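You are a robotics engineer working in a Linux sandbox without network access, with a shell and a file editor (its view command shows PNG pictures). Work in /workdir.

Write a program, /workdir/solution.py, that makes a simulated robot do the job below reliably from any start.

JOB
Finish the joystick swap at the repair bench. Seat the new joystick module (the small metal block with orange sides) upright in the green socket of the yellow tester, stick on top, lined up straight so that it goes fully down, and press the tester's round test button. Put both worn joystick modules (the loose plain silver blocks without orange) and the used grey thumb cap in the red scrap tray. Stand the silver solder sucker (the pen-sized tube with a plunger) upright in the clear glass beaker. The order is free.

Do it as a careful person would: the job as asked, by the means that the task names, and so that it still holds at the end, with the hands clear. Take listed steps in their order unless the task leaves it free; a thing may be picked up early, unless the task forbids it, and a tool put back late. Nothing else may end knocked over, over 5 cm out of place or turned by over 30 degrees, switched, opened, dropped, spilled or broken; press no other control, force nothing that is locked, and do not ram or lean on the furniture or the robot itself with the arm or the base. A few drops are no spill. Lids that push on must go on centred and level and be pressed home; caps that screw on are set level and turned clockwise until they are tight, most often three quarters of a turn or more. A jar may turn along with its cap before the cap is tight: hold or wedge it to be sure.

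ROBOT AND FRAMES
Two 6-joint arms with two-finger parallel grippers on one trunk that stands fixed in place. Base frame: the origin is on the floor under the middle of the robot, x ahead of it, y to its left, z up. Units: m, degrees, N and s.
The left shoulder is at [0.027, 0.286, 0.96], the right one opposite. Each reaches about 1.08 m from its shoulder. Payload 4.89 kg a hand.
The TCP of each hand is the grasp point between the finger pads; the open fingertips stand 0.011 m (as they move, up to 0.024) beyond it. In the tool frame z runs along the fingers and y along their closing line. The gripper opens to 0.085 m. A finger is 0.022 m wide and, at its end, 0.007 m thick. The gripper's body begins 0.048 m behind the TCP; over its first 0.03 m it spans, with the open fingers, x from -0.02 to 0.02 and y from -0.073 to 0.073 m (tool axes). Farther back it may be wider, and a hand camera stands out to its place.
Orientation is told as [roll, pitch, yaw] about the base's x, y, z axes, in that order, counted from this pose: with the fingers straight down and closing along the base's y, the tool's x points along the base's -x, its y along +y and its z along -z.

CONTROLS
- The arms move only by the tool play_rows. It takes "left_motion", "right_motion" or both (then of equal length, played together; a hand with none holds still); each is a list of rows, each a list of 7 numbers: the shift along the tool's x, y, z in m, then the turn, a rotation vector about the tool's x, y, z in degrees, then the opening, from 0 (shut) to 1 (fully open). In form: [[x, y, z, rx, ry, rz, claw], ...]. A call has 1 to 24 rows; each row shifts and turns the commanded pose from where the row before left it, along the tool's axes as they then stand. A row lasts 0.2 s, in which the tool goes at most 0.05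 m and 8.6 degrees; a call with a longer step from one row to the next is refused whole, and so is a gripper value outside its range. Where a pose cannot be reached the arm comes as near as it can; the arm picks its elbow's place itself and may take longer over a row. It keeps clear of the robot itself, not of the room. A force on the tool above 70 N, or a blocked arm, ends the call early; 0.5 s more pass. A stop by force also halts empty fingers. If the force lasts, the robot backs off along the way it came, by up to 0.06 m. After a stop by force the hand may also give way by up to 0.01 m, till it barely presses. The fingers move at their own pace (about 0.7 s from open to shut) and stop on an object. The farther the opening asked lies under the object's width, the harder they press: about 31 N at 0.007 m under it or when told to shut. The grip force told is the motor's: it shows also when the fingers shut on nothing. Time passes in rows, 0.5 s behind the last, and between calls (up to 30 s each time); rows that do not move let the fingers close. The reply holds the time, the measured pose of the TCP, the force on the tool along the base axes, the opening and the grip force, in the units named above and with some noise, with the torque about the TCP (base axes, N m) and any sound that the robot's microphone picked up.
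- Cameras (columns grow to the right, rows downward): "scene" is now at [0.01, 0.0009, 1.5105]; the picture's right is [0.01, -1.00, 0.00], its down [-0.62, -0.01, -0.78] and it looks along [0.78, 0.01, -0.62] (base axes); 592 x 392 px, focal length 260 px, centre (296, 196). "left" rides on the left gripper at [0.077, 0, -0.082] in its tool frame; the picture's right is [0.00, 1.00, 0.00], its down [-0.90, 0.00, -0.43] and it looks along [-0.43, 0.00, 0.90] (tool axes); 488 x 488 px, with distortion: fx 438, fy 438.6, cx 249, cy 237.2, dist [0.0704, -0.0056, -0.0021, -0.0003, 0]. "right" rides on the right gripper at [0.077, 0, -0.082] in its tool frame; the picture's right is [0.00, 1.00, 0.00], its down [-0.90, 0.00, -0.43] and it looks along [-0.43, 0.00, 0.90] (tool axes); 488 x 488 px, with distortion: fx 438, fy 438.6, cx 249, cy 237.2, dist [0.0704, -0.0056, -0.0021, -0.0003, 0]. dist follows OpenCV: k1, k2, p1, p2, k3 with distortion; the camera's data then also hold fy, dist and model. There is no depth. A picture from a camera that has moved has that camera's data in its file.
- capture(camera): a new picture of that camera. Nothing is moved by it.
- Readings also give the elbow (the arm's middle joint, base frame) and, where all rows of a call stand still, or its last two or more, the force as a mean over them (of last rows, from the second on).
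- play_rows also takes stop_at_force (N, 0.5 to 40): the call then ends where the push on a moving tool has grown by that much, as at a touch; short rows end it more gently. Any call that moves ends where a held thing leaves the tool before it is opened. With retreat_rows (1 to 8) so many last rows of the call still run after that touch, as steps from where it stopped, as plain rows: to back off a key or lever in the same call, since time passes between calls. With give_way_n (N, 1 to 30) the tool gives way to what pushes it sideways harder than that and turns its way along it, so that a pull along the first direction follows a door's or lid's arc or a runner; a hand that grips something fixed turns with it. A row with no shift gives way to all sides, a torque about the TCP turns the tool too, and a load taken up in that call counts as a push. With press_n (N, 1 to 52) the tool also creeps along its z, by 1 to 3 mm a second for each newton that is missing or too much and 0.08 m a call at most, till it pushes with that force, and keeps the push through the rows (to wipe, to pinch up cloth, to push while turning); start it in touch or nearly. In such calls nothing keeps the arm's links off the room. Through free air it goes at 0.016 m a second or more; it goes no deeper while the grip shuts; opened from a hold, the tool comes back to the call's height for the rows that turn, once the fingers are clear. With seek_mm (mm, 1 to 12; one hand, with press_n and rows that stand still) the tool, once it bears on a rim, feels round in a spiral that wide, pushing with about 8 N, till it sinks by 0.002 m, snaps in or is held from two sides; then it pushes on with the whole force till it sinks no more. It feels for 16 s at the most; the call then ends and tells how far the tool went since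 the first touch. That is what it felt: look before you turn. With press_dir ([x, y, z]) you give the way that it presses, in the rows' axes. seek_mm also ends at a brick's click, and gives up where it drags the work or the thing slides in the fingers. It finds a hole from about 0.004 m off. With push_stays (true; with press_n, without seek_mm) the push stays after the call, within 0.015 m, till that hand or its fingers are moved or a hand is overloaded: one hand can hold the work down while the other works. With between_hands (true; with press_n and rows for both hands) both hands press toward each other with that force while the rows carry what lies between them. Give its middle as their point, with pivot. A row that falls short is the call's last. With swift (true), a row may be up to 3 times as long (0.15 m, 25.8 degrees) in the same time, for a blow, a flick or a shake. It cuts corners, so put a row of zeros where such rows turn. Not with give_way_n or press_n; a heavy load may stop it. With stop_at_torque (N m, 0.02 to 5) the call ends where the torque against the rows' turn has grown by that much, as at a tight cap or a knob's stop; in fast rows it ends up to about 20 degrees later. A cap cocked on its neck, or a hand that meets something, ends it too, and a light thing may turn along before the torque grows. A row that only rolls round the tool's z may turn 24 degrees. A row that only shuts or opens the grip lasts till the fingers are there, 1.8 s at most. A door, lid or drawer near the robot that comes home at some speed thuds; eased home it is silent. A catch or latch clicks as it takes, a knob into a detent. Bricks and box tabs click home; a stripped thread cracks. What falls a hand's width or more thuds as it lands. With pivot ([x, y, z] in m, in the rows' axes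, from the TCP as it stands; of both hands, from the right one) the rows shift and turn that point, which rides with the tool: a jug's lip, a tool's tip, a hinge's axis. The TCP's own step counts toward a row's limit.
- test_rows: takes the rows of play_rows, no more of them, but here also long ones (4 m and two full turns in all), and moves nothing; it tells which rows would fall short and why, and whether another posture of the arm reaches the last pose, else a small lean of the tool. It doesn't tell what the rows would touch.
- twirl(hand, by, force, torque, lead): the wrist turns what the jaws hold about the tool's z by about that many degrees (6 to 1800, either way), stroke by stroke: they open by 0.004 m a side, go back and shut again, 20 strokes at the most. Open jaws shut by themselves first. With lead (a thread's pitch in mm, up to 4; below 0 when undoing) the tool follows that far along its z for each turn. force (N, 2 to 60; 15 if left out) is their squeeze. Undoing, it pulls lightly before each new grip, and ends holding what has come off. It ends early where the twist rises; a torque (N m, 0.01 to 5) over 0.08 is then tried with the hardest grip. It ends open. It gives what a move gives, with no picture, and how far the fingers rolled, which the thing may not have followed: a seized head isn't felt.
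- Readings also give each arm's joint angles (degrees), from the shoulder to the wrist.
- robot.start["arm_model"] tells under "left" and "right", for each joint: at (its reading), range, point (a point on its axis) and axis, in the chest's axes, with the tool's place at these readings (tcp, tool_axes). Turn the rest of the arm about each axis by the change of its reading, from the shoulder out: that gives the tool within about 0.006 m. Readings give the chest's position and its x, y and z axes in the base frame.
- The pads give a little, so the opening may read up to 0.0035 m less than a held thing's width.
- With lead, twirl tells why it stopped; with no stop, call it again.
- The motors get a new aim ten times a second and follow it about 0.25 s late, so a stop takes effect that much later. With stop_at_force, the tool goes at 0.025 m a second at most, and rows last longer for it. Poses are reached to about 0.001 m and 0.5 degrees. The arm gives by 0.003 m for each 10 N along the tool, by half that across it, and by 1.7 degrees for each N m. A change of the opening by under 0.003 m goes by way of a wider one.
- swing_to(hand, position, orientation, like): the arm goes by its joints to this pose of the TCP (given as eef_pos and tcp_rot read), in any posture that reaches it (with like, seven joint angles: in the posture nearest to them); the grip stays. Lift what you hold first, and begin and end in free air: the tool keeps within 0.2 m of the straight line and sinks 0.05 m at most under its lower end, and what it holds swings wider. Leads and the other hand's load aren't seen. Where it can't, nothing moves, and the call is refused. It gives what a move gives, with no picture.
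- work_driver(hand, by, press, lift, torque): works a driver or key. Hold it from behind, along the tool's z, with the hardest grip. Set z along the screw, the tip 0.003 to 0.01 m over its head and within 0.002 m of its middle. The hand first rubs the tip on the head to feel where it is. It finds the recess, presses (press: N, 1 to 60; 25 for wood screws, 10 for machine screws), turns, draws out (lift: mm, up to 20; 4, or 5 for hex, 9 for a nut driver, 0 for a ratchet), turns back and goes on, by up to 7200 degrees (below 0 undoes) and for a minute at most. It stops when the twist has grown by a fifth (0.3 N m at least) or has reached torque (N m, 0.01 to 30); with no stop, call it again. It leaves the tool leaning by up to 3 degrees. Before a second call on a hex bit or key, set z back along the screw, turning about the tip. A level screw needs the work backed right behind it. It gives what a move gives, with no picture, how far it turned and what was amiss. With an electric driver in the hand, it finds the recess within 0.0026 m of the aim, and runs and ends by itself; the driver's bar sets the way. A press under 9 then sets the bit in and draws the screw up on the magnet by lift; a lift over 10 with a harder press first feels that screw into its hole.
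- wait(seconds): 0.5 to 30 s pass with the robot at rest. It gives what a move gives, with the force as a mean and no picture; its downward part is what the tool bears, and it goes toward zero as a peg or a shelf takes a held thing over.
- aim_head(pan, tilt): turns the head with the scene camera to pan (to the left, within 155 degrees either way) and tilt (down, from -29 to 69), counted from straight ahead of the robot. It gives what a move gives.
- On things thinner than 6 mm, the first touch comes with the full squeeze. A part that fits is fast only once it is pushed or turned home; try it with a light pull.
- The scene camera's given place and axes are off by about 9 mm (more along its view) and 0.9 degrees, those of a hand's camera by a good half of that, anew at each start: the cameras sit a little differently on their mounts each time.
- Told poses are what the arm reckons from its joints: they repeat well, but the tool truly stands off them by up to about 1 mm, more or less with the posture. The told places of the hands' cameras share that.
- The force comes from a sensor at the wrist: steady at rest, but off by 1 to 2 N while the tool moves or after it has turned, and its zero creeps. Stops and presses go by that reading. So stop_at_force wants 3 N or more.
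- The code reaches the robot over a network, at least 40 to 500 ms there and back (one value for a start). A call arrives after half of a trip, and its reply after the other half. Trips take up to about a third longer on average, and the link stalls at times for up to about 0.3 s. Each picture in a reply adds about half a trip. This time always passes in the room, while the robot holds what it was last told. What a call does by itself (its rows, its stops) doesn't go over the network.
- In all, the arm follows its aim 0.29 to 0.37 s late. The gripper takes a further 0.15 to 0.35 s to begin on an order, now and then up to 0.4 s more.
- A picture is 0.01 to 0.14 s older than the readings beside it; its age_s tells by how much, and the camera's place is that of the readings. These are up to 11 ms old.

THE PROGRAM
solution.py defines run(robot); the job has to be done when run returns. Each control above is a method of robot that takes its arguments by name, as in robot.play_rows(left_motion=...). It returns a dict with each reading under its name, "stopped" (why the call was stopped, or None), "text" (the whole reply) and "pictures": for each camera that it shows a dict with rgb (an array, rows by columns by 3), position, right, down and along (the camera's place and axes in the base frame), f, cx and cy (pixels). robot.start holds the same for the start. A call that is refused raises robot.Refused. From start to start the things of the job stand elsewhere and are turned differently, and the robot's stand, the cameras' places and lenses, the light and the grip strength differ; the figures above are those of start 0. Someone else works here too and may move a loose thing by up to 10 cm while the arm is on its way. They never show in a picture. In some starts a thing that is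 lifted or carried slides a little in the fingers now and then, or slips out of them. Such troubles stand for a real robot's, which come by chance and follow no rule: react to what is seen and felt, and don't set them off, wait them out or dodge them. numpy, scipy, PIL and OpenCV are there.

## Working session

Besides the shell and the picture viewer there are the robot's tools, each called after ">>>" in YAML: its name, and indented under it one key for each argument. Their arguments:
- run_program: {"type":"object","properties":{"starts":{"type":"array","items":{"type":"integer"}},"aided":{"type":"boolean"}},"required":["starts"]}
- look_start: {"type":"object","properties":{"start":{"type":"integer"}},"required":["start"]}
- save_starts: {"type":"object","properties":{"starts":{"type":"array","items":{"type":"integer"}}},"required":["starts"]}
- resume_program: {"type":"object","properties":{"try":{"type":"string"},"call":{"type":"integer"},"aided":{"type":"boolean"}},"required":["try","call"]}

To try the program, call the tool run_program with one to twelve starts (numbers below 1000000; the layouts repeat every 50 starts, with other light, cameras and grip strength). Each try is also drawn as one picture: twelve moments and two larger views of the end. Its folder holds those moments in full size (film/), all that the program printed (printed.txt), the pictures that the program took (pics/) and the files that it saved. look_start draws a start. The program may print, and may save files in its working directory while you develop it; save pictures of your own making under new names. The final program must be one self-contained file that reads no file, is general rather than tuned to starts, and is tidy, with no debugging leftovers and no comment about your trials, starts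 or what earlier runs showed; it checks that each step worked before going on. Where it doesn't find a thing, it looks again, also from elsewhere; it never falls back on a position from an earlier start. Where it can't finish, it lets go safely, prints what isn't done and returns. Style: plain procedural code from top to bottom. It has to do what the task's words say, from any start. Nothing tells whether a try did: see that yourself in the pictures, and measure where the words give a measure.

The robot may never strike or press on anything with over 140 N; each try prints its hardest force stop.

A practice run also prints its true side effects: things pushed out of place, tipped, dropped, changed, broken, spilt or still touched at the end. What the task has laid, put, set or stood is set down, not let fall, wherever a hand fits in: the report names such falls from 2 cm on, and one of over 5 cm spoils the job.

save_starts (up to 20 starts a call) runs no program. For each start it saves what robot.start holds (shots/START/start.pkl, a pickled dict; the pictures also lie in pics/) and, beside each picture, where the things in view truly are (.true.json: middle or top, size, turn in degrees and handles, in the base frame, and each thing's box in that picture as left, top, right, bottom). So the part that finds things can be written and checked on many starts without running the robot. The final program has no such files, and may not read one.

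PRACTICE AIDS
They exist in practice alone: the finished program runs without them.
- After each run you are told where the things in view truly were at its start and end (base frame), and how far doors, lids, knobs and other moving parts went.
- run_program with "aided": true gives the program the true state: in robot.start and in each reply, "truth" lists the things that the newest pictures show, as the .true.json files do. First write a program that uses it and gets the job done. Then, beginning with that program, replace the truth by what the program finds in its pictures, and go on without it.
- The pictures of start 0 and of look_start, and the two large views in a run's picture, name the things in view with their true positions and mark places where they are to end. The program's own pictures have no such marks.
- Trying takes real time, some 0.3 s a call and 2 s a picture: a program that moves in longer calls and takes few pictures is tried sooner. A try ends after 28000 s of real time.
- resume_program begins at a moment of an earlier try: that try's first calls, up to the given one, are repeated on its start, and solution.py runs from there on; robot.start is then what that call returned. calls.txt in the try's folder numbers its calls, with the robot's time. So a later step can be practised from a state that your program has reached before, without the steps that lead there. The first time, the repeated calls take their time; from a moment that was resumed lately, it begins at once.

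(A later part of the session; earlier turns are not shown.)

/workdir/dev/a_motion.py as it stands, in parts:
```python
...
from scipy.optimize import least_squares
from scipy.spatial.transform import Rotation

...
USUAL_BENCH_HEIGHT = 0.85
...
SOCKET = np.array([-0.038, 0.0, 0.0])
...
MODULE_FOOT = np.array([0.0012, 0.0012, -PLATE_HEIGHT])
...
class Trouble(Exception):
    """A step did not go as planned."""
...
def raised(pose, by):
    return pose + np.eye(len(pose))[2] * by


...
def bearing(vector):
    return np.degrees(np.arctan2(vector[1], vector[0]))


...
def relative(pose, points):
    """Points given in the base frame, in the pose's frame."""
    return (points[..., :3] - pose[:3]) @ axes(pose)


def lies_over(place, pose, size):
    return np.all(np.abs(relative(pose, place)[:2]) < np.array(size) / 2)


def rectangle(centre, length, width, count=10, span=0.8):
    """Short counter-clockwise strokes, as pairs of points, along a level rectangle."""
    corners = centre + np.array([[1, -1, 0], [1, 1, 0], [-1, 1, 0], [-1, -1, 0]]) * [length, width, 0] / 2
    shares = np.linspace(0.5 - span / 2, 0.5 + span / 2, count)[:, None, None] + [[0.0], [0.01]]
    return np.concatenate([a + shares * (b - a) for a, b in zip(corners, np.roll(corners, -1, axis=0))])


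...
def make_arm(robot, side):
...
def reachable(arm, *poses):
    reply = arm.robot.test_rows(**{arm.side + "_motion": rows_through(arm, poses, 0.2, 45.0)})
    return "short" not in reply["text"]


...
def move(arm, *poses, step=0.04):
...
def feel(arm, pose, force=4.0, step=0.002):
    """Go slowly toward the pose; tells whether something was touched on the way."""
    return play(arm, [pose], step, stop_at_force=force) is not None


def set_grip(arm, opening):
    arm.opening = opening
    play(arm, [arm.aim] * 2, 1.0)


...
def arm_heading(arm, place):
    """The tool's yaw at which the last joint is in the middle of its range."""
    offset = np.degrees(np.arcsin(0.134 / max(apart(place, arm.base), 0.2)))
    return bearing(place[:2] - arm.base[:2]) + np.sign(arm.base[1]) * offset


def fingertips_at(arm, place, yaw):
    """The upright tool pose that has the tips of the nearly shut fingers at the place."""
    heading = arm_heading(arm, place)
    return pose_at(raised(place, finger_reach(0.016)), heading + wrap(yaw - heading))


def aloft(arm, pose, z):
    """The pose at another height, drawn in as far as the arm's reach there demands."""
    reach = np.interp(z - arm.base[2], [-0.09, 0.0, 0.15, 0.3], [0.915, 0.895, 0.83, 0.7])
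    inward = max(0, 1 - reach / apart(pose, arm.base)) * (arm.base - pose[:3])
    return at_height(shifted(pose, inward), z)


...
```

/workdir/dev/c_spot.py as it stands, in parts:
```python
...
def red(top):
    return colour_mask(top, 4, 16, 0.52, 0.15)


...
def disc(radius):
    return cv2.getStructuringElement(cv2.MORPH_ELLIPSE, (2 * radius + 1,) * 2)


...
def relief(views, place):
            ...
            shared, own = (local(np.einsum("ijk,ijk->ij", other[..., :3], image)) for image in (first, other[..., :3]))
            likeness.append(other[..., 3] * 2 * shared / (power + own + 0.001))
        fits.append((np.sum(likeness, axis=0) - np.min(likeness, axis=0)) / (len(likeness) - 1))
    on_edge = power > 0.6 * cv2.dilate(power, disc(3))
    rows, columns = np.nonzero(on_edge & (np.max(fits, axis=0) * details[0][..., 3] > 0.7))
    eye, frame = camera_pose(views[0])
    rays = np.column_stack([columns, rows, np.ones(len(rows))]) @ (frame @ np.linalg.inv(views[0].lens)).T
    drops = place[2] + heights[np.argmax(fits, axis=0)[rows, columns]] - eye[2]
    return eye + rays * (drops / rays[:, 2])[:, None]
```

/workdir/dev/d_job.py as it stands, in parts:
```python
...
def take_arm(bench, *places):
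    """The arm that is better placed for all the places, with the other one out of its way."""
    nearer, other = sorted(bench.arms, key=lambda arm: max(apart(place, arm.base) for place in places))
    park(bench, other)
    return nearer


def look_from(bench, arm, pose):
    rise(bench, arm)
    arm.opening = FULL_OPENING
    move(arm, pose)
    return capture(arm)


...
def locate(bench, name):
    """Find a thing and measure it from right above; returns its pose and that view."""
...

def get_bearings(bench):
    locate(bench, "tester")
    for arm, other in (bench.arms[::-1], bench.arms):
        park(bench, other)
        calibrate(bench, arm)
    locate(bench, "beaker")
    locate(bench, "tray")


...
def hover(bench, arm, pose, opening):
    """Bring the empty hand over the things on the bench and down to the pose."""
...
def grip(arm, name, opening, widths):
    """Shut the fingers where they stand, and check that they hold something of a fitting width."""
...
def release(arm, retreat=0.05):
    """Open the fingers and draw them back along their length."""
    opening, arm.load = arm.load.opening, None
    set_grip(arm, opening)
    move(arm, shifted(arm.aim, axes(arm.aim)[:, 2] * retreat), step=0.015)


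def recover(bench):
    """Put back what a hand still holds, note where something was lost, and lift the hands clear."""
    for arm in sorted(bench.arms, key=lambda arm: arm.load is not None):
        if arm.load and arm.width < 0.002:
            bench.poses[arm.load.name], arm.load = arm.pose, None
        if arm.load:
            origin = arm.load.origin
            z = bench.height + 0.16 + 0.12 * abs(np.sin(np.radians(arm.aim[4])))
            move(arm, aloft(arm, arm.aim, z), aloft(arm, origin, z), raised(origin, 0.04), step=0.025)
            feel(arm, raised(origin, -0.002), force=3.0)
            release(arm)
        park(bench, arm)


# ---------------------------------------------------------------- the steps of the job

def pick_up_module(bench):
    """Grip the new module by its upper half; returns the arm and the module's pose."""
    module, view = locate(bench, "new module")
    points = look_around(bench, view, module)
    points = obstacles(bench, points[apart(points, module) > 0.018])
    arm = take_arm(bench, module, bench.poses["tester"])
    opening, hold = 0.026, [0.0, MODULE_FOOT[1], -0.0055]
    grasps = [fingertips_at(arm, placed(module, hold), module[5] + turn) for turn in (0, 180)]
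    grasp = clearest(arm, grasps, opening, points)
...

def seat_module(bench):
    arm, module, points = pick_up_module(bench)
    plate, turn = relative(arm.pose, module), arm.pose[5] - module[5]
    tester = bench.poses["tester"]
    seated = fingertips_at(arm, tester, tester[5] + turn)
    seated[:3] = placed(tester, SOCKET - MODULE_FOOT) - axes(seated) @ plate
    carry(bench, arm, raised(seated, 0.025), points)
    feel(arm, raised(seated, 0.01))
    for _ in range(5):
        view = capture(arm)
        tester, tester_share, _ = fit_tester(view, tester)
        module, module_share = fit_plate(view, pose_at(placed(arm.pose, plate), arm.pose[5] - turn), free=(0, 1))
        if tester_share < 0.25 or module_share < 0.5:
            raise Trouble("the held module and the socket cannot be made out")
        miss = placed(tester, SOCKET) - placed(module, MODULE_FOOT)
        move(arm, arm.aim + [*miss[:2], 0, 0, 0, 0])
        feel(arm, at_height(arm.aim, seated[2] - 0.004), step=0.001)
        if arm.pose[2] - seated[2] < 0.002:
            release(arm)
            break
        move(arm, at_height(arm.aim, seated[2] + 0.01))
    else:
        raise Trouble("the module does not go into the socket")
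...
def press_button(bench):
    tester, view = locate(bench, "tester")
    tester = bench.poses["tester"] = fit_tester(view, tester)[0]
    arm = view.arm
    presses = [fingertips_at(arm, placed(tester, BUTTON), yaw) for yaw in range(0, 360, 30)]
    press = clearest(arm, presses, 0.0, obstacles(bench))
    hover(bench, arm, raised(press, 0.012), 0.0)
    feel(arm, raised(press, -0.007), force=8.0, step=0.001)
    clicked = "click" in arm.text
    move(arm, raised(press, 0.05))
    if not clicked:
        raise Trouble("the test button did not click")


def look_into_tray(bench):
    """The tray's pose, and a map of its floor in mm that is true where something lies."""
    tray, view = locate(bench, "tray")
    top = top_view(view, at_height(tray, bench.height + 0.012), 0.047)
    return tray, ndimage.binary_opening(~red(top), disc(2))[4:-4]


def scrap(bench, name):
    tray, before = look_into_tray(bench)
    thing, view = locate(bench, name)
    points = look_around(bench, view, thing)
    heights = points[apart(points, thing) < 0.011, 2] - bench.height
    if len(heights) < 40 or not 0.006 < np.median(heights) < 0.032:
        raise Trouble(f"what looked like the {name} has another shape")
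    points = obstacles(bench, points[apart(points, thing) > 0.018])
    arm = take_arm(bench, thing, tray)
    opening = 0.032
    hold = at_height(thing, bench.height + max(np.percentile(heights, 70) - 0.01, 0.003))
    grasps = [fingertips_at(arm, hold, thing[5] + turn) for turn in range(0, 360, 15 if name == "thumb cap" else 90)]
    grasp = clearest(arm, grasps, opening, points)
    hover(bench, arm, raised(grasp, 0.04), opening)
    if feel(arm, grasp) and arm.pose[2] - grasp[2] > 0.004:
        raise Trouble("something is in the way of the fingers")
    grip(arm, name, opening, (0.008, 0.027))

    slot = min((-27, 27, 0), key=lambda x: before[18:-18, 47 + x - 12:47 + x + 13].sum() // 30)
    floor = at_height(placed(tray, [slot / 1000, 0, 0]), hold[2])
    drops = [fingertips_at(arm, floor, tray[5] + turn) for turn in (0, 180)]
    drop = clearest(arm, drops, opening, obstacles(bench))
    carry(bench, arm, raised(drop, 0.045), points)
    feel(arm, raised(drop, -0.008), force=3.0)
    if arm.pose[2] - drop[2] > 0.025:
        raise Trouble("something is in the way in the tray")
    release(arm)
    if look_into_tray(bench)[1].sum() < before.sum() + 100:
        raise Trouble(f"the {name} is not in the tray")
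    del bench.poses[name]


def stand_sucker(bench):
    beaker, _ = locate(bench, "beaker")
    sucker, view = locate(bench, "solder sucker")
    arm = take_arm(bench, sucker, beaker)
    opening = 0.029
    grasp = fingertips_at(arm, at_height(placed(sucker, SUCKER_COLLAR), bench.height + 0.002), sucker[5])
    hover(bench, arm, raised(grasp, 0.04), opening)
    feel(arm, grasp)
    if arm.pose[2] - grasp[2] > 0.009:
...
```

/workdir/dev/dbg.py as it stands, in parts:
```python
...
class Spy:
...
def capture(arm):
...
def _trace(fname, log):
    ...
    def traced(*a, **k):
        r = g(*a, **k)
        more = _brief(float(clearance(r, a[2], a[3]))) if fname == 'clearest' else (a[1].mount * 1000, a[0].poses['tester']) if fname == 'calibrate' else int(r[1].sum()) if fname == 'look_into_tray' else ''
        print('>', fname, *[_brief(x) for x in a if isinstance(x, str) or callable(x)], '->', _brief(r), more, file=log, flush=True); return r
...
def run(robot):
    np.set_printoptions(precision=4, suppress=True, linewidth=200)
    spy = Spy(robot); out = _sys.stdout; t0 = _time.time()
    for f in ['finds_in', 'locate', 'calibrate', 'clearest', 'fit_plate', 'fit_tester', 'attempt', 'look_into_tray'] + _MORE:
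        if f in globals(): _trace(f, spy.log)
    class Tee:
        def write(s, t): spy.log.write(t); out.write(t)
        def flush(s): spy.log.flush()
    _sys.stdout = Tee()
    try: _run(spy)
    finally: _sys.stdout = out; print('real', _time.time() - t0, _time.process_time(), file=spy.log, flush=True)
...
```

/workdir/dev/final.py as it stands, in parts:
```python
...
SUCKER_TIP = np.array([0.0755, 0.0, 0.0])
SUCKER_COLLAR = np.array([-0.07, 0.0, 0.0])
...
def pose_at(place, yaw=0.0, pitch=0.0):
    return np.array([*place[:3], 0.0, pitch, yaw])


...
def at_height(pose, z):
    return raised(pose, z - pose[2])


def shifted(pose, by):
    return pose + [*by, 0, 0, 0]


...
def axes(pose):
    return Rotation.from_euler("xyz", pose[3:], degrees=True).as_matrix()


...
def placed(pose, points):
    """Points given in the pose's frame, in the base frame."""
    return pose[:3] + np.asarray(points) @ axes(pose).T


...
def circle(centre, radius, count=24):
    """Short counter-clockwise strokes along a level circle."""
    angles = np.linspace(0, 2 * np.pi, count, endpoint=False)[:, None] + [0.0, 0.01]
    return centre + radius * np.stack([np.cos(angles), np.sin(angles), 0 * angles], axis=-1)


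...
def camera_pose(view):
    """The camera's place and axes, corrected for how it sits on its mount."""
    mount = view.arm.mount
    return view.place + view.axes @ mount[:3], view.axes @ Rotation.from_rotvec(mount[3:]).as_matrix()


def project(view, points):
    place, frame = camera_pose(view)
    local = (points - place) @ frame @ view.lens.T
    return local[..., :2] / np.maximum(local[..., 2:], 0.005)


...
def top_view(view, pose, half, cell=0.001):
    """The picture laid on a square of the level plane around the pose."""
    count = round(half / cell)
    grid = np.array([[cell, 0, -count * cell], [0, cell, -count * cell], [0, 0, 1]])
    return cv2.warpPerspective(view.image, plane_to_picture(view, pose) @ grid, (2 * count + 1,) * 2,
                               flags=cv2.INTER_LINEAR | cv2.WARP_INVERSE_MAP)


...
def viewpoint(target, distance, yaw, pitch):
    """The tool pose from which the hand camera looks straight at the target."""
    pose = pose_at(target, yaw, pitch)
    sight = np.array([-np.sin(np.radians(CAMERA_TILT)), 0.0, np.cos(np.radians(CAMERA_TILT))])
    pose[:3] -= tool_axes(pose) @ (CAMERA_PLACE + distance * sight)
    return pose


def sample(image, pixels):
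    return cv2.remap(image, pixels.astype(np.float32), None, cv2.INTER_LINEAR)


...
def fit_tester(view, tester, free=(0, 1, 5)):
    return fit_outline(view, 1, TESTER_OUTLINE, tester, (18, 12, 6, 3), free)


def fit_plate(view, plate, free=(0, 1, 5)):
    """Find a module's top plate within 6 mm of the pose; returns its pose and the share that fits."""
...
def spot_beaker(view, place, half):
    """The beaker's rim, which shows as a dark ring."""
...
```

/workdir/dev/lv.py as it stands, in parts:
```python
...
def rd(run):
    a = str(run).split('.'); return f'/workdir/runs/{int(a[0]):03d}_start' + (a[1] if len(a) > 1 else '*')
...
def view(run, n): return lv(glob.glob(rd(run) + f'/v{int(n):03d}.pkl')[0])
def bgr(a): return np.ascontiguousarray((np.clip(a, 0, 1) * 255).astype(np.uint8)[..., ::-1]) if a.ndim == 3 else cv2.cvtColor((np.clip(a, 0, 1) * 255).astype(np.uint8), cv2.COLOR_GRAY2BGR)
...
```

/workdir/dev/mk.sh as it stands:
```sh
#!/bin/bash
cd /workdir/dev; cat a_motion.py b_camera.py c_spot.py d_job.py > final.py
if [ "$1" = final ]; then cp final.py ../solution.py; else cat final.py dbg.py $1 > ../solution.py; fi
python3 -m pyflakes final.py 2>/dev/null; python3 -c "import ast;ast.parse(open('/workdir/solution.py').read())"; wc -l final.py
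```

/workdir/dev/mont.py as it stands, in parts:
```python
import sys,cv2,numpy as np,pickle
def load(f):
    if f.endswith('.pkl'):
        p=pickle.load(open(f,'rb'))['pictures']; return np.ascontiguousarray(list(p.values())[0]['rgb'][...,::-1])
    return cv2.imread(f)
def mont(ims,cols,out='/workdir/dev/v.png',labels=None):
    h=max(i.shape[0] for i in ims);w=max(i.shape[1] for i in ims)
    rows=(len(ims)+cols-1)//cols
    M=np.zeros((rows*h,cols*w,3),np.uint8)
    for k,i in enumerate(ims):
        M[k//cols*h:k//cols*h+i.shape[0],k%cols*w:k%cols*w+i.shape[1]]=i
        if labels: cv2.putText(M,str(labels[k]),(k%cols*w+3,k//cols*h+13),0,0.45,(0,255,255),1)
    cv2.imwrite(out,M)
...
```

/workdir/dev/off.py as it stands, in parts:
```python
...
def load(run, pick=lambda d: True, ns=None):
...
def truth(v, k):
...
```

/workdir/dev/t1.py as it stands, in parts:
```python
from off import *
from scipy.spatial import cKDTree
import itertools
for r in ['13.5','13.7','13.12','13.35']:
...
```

```bash
cd /workdir/dev; cat > t2.py <<'E'
from off import *
def match_barrel(view, poses):
    eye = camera_pose(view)[0]
    colours = np.log(cv2.GaussianBlur(view.image[..., :3], None, 0.8) + 0.05)
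    shares = []
    for pose in poses:
        spine = placed(pose, np.linspace([-0.05, 0, 0], [0.045, 0, 0], 30))
        across = np.cross(axes(pose)[:, 0], pose[:3] - eye)
        across /= np.linalg.norm(across)
        steps = np.array([-0.0082, 0.0082, -0.0112, 0.0112])[:, None, None] * across
        seen = sample(colours, project(view, spine + steps))
        shares.append(np.clip(np.linalg.norm(seen[:2] - seen[2:], axis=2) / 0.3, 0, 1).mean(axis=1).min())
    return np.array(shares)
ims=[]
for r in ['13.5','13.7','13.12','13.35']:
    V=list(load(r,lambda d:d['stack'][0]=='stand_sucker' or d['stack'][:2]==['look_from','stand_sucker']))
    log=open(rd(r)+'/log.txt').read().split('\n')
    print([ (v.n,v.arm.side) for v in V])
    import re
    for v in V[1:]:
        b=truth(v,'beaker')[0]; f=next(spot_beaker(v,pose_at([b[0],b[1],0.85]),0.15)); print(' beaker',round(f.score,2),(f.pose-b)[:2]*1000)
    v=V[2]
    l=[x for x in log if x.startswith('%d play'%(v.n-1))][0]; g=re.findall(r'\[[^\]]*\]',l); hand=np.array(eval(g[0])+eval(g[1]))
    collar=placed(hand,[0,0,-0.0145])
    T=np.arange(-20,70,0.5); C=[]
    for t in T:
        p=pose_at(collar,hand[5],hand[4]+t); p[3]=hand[3]; C.append(shifted(p,-axes(p)@SUCKER_COLLAR))
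    s=match_barrel(v,C); k=s.argmax(); print(r,T[k],s[k].round(2),'other',s[abs(T-T[k])>4].max().round(2),'neg',match_barrel(V[1],C).max().round(2))
    im=bgr(v.image[...,:3]); 
    for q in project(v,placed(C[k],[SUCKER_TIP,SUCKER_COLLAR])): cv2.circle(im,tuple(int(x) for x in q),3,(0,255,0),1)
    C=[]
    for yaw in range(0,360,3):
      for pitch in (60,62,64):
        p=pose_at(at_height(b,0.854),yaw); p[:3]=placed(p,[0.029,0,0]); p[4]=pitch; C.append(shifted(p,-axes(p)@SUCKER_TIP))
    print('  in beaker neg',match_barrel(V[1],C).max().round(2))
    ims+=[bgr(V[1].image[...,:3]),im,bgr(abs(v.image-V[1].image)[...,:3]*4)]
mont([cv2.resize(i,None,fx=.55,fy=.55,interpolation=cv2.INTER_AREA) for i in ims],6)
E
python3 t2.py
```

```text
[(163, 'right'), (167, 'left'), (169, 'left'), (172, 'left')]
 beaker 0.66 [2. 2.]
 beaker 0.6 [1. 2.]
 beaker 0.29 [1. 2.]
13.5 4.0 0.71 other 0.54 neg 0.55
  in beaker neg 0.31
[(191, 'right'), (195, 'left'), (197, 'left'), (200, 'left')]
 beaker 0.73 [-1.  1.]
 beaker 0.61 [-1.  1.]
 beaker 0.37 [-1.  0.]
13.7 6.5 0.75 other 0.43 neg 0.43
  in beaker neg 0.47
[(167, 'right'), (171, 'left'), (173, 'left'), (176, 'left')]
 beaker 0.71 [-1.  0.]
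 beaker 0.81 [0. 1.]
 beaker 0.79 [-1.  0.]
13.12 1.5 0.67 other 0.36 neg 0.38
  in beaker neg 0.52
[(249, 'right'), (254, 'left'), (256, 'left'), (259, 'left')]
 beaker 0.76 [0. 2.]
 beaker 0.72 [0. 2.]
 beaker 0.74 [0. 2.]
13.35 3.0 0.83 other 0.53 neg 0.36
  in beaker neg 0.35
```

View /workdir/dev/v.png

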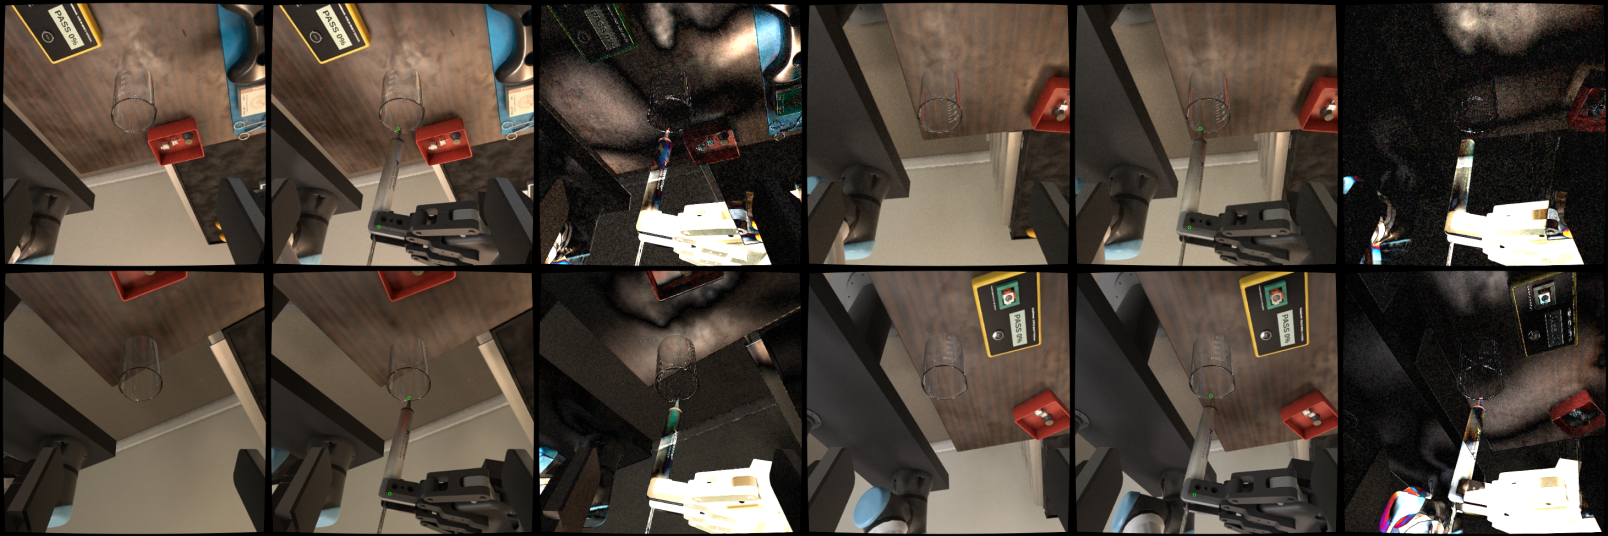

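```bash
cd /workdir/dev; cp -r . /tmp/dev_bak1 2>/dev/null; python3 - <<'E'
import re
def sub(f,a,b,n=1):
    s=open(f).read(); assert s.count(a)>=1,(f,a); open(f,'w').write(s.replace(a,b) if n==0 else s.replace(a,b,n))
sub('a_motion.py',"from scipy.spatial.transform import Rotation","from scipy.spatial import cKDTree\nfrom scipy.spatial.transform import Rotation")
sub('c_spot.py',"    return eye + rays * (drops / rays[:, 2])[:, None]\n","""    points = eye + rays * (drops / rays[:, 2])[:, None]
    return points[cKDTree(points).query_ball_point(points, 0.006, return_length=True) > 60]


def match_barrel(before, after, poses):
    \"\"\"The pose of the sucker whose edges are most plainly new in the later view, and that share of them.\"\"\"
    change = np.subtract(*(np.log(cv2.GaussianBlur(view.image[..., :3], None, 1.0) + 0.1) for view in (after, before)))
    eye = camera_pose(after)[0]

    def share(pose):
        spine = placed(pose, np.linspace([-0.05, 0, 0], [0.045, 0, 0], 30))
        across = np.cross(axes(pose)[:, 0], pose[:3] - eye)
        steps = np.array([-0.008, 0.008, -0.012, 0.012])[:, None, None] * across / np.linalg.norm(across)
        inner, outer = np.split(sample(change, project(after, spine + steps)), 2)
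        return np.clip(np.linalg.norm(inner - outer, axis=2) / 0.15 - 0.3, 0, 1).mean(axis=1).min()

    best = max(poses, key=share)
    return best, share(best)
""")
sub('a_motion.py','''def lies_over(''','''def pinned(pose, point):
    """The pose shifted so that a point of its frame comes to where its origin was."""
    return shifted(pose, -axes(pose) @ point)


def lies_over(''')
s=open('d_job.py').read()
i=s.index('def stand_sucker'); 
s=s[:i]+'''def pick_up_sucker(bench):
    """Grip the sucker by its collar and lift it; returns the arm and the collar's place in the hand."""
    sucker, _ = locate(bench, "solder sucker")
    arm = take_arm(bench, sucker, bench.poses["beaker"])
    opening = 0.029
    collar = placed(sucker, SUCKER_COLLAR)
    grasp = fingertips_at(arm, at_height(collar, bench.height + 0.002), sucker[5])
    hover(bench, arm, raised(grasp, 0.04), opening)
    feel(arm, grasp)
    if arm.pose[2] - grasp[2] > 0.009:
        raise Trouble("something is in the way of the fingers")
    move(arm, raised(arm.aim, 0.0015))
    grip(arm, "solder sucker", opening, (0.016, 0.024))
    collar = relative(arm.pose, collar)
    move(arm, raised(arm.aim, 0.05), step=0.01)
    move(arm, aloft(arm, arm.aim, bench.height + 0.2), step=0.025)
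    return arm, collar


def stand_sucker(bench):
    beaker, _ = locate(bench, "beaker")
    bottom = at_height(beaker, bench.height + 0.004)
    arm, collar = pick_up_sucker(bench)
    side = np.sign(arm.base[1])
    for turn in (60, 80, 40, 100, 20, 120, 0):
        yaw = bearing(beaker[:3] - arm.base) + side * turn
        stand = pinned(pose_at(bottom, yaw, 80), collar + SUCKER_TIP - SUCKER_COLLAR)
        if reachable(arm, raised(stand, 0.12), stand, pinned(stand, [0, 0, -0.1])):
            break
    else:
        raise Trouble("the beaker is out of reach")

    # The other hand watches how the sucker hangs, and whether the beaker is still under it.
    watcher = next(other for other in bench.arms if other is not arm)
    empty = look_from(bench, watcher, viewpoint(raised(beaker, 0.03), 0.36, yaw + side * 90, -20))
    move(arm, raised(stand, 0.12), step=0.025)
    for _ in range(3):
        view = capture(watcher)
        hanging, share = match_barrel(empty, view, [pinned(pose_at(placed(arm.pose, collar), yaw, pitch), SUCKER_COLLAR)
                                                    for pitch in np.arange(60, 160, 0.5)])
        if share < 0.35 or next(spot_beaker(view, at_height(beaker, bench.height), 0.043)).score < 0.33:
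            raise Trouble("the sucker is not seen over the beaker")
        miss = raised(bottom, 0.12)[:3] - placed(hanging, SUCKER_TIP)
        if np.linalg.norm(miss) < 0.008:
            break
        upright = pinned(pose_at(raised(bottom, 0.12), yaw, min(hanging[4], 85)), SUCKER_TIP)
        pitch = arm.aim[4] + upright[4] - hanging[4]
        move(arm, pinned(pose_at(placed(upright, SUCKER_COLLAR), yaw, pitch), collar), step=0.015)
    stand = raised(arm.aim, -0.12)
    feel(arm, raised(stand, -0.02), force=3.0, step=0.003)
    if arm.pose[2] - stand[2] > 0.03:
        raise Trouble("the sucker does not go into the beaker")
    arm.load.opening = 0.06
    set_grip(arm, 0.026)
    release(arm, retreat=0.1)
    move(arm, raised(arm.aim, 0.13))
    leaning = [pinned(pose_at(placed(pose_at(bottom, yaw), [0.029, 0, 0]), yaw, pitch), SUCKER_TIP)
               for yaw in range(0, 360, 3) for pitch in range(58, 76, 2)]
    if match_barrel(empty, capture(watcher), leaning)[1] < 0.35:
        raise Trouble("the sucker is not seen standing in the beaker")


def attempt(bench, step, *details):
    """Take a step, and get back to a safe state if it goes wrong; tells whether it went well."""
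    for action, arguments in [(step, details)] + 3 * [(recover, ())]:
        try:
            action(bench, *arguments)
            return action is step
        except (Trouble, bench.robot.Refused) as trouble:
            print("Trouble:", trouble)
    return False


def achieve(bench, step, *details, check=None):
    """Repeat a step a few times, till it has gone well or its check is passed."""
    for _ in range(5):
        went_well = attempt(bench, step, *details)
        if attempt(bench, check) if check else went_well:
            return True
    return False


def run(robot):
    bench = SimpleNamespace(robot=robot, arms=[make_arm(robot, "right"), make_arm(robot, "left")],
                            height=USUAL_BENCH_HEIGHT, poses={}, views=[], surveys=0, tray_contents=None)
    if not achieve(bench, get_bearings):
        print("Not done: the whole job, since the tester, the tray and the beaker could not all be made out.")
        return
    undone = []
    if not achieve(bench, seat_module, check=check_socket):
        undone.append("seating and testing the new module")
    elif not achieve(bench, press_button):
        undone.append("pressing the test button")
    for name in ("thumb cap", "worn module", "worn module"):
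        bench.poses.pop(name, None)
        if not achieve(bench, scrap, name, check=check_tray):
            undone.append(f"putting a {name} in the scrap tray")
    if not achieve(bench, stand_sucker):
        undone.append("standing the solder sucker in the beaker")
    attempt(bench, recover)
    print("Not done: " + "; ".join(undone) + "." if undone else "The job is done.")
'''
open('d_job.py','w').write(s)
f='d_job.py'
sub(f,'''    locate(bench, "beaker")
    locate(bench, "tray")
''','''    locate(bench, "beaker")
    bench.tray_contents = look_into_tray(bench)
''')
sub(f,'''def look_into_tray(bench):
    """The tray's pose, and a map of its floor in mm that is true where something lies."""
    tray, view = locate(bench, "tray")
    top = top_view(view, at_height(tray, bench.height + 0.012), 0.047)
    return tray, ndimage.binary_opening(~red(top), disc(2))[4:-4]


''','')
sub(f,'''def get_bearings(''','''def look_into_tray(bench):
    """A map of the tray's floor, in mm, that is true where something lies."""
    tray, view = locate(bench, "tray")
    top = top_view(view, at_height(tray, bench.height + 0.012), 0.047)
    return ndimage.binary_opening(~red(top), disc(2))[4:-4]


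def measure_tester(bench):
    tester, view = locate(bench, "tester")
    bench.poses["tester"] = fit_tester(view, tester)[0]
    return bench.poses["tester"]


def get_bearings(''')
sub(f,'''def seat_module(bench):
    arm, module, points = pick_up_module(bench)
    plate, turn = relative(arm.pose, module), arm.pose[5] - module[5]
    tester = bench.poses["tester"]
''','''def seat_module(bench):
    tester = measure_tester(bench)
    arm, module, points = pick_up_module(bench)
    plate, turn = relative(arm.pose, module), arm.pose[5] - module[5]
''')
sub(f,'''            release(arm)
            break
        move(arm, at_height(arm.aim, seated[2] + 0.01))
    else:
        raise Trouble("the module does not go into the socket")
    view = capture(arm)
    tester = bench.poses["tester"] = fit_tester(view, tester)[0]
    home = pose_at(placed(tester, SOCKET - MODULE_FOOT), tester[5])
    module, share = fit_plate(view, home)
''','''            release(arm)
            return
        move(arm, at_height(arm.aim, seated[2] + 0.01))
    raise Trouble("the module does not go into the socket")


def check_socket(bench):
    """Seen at a slant, the module's top plate shows at its place only if it is fully down."""
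    tester = measure_tester(bench)
    arm = take_arm(bench, tester)
    view = look_from(bench, arm, viewpoint(placed(tester, SOCKET), 0.2, arm_heading(arm, tester), -5))
    home = pinned(fit_tester(view, tester)[0], MODULE_FOOT - SOCKET)
    module, share = fit_plate(view, home)
''')
sub(f,'''    tester, view = locate(bench, "tester")
    tester = bench.poses["tester"] = fit_tester(view, tester)[0]
    arm = view.arm
    presses''','''    tester = measure_tester(bench)
    arm = take_arm(bench, tester)
    presses''')
sub(f,'''    tray, before = look_into_tray(bench)
    thing, view''','''    tray, contents = bench.poses["tray"], bench.tray_contents
    thing, view''')
sub(f,"before[18:-18","contents[18:-18")
sub(f,'''    feel(arm, raised(drop, -0.008), force=3.0)
''','''    view = capture(arm)
    rim = sample(view.image, project(view, placed(tray, rectangle([0, 0, -0.002], 0.101, 0.093, 30))))
    if red(rim).sum() < 0.5 * rim[..., 3].sum():
        raise Trouble("the tray is not under the hand")
    feel(arm, raised(drop, -0.008), force=3.0)
''')
sub(f,'''    if look_into_tray(bench)[1].sum() < before.sum() + 100:
        raise Trouble(f"the {name} is not in the tray")
    del bench.poses[name]
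''','''

def check_tray(bench):
    before, bench.tray_contents = bench.tray_contents, look_into_tray(bench)
    if bench.tray_contents.sum() < before.sum() + 100:
        raise Trouble("nothing new lies in the tray")
''')
sub('dbg.py',"int(r[1].sum())","int(r.sum())")
sub('dbg.py',"'look_into_tray'] + _MORE","'look_into_tray', 'match_barrel'] + _MORE")
E
./mk.sh
```

```text
1004 final.py
```

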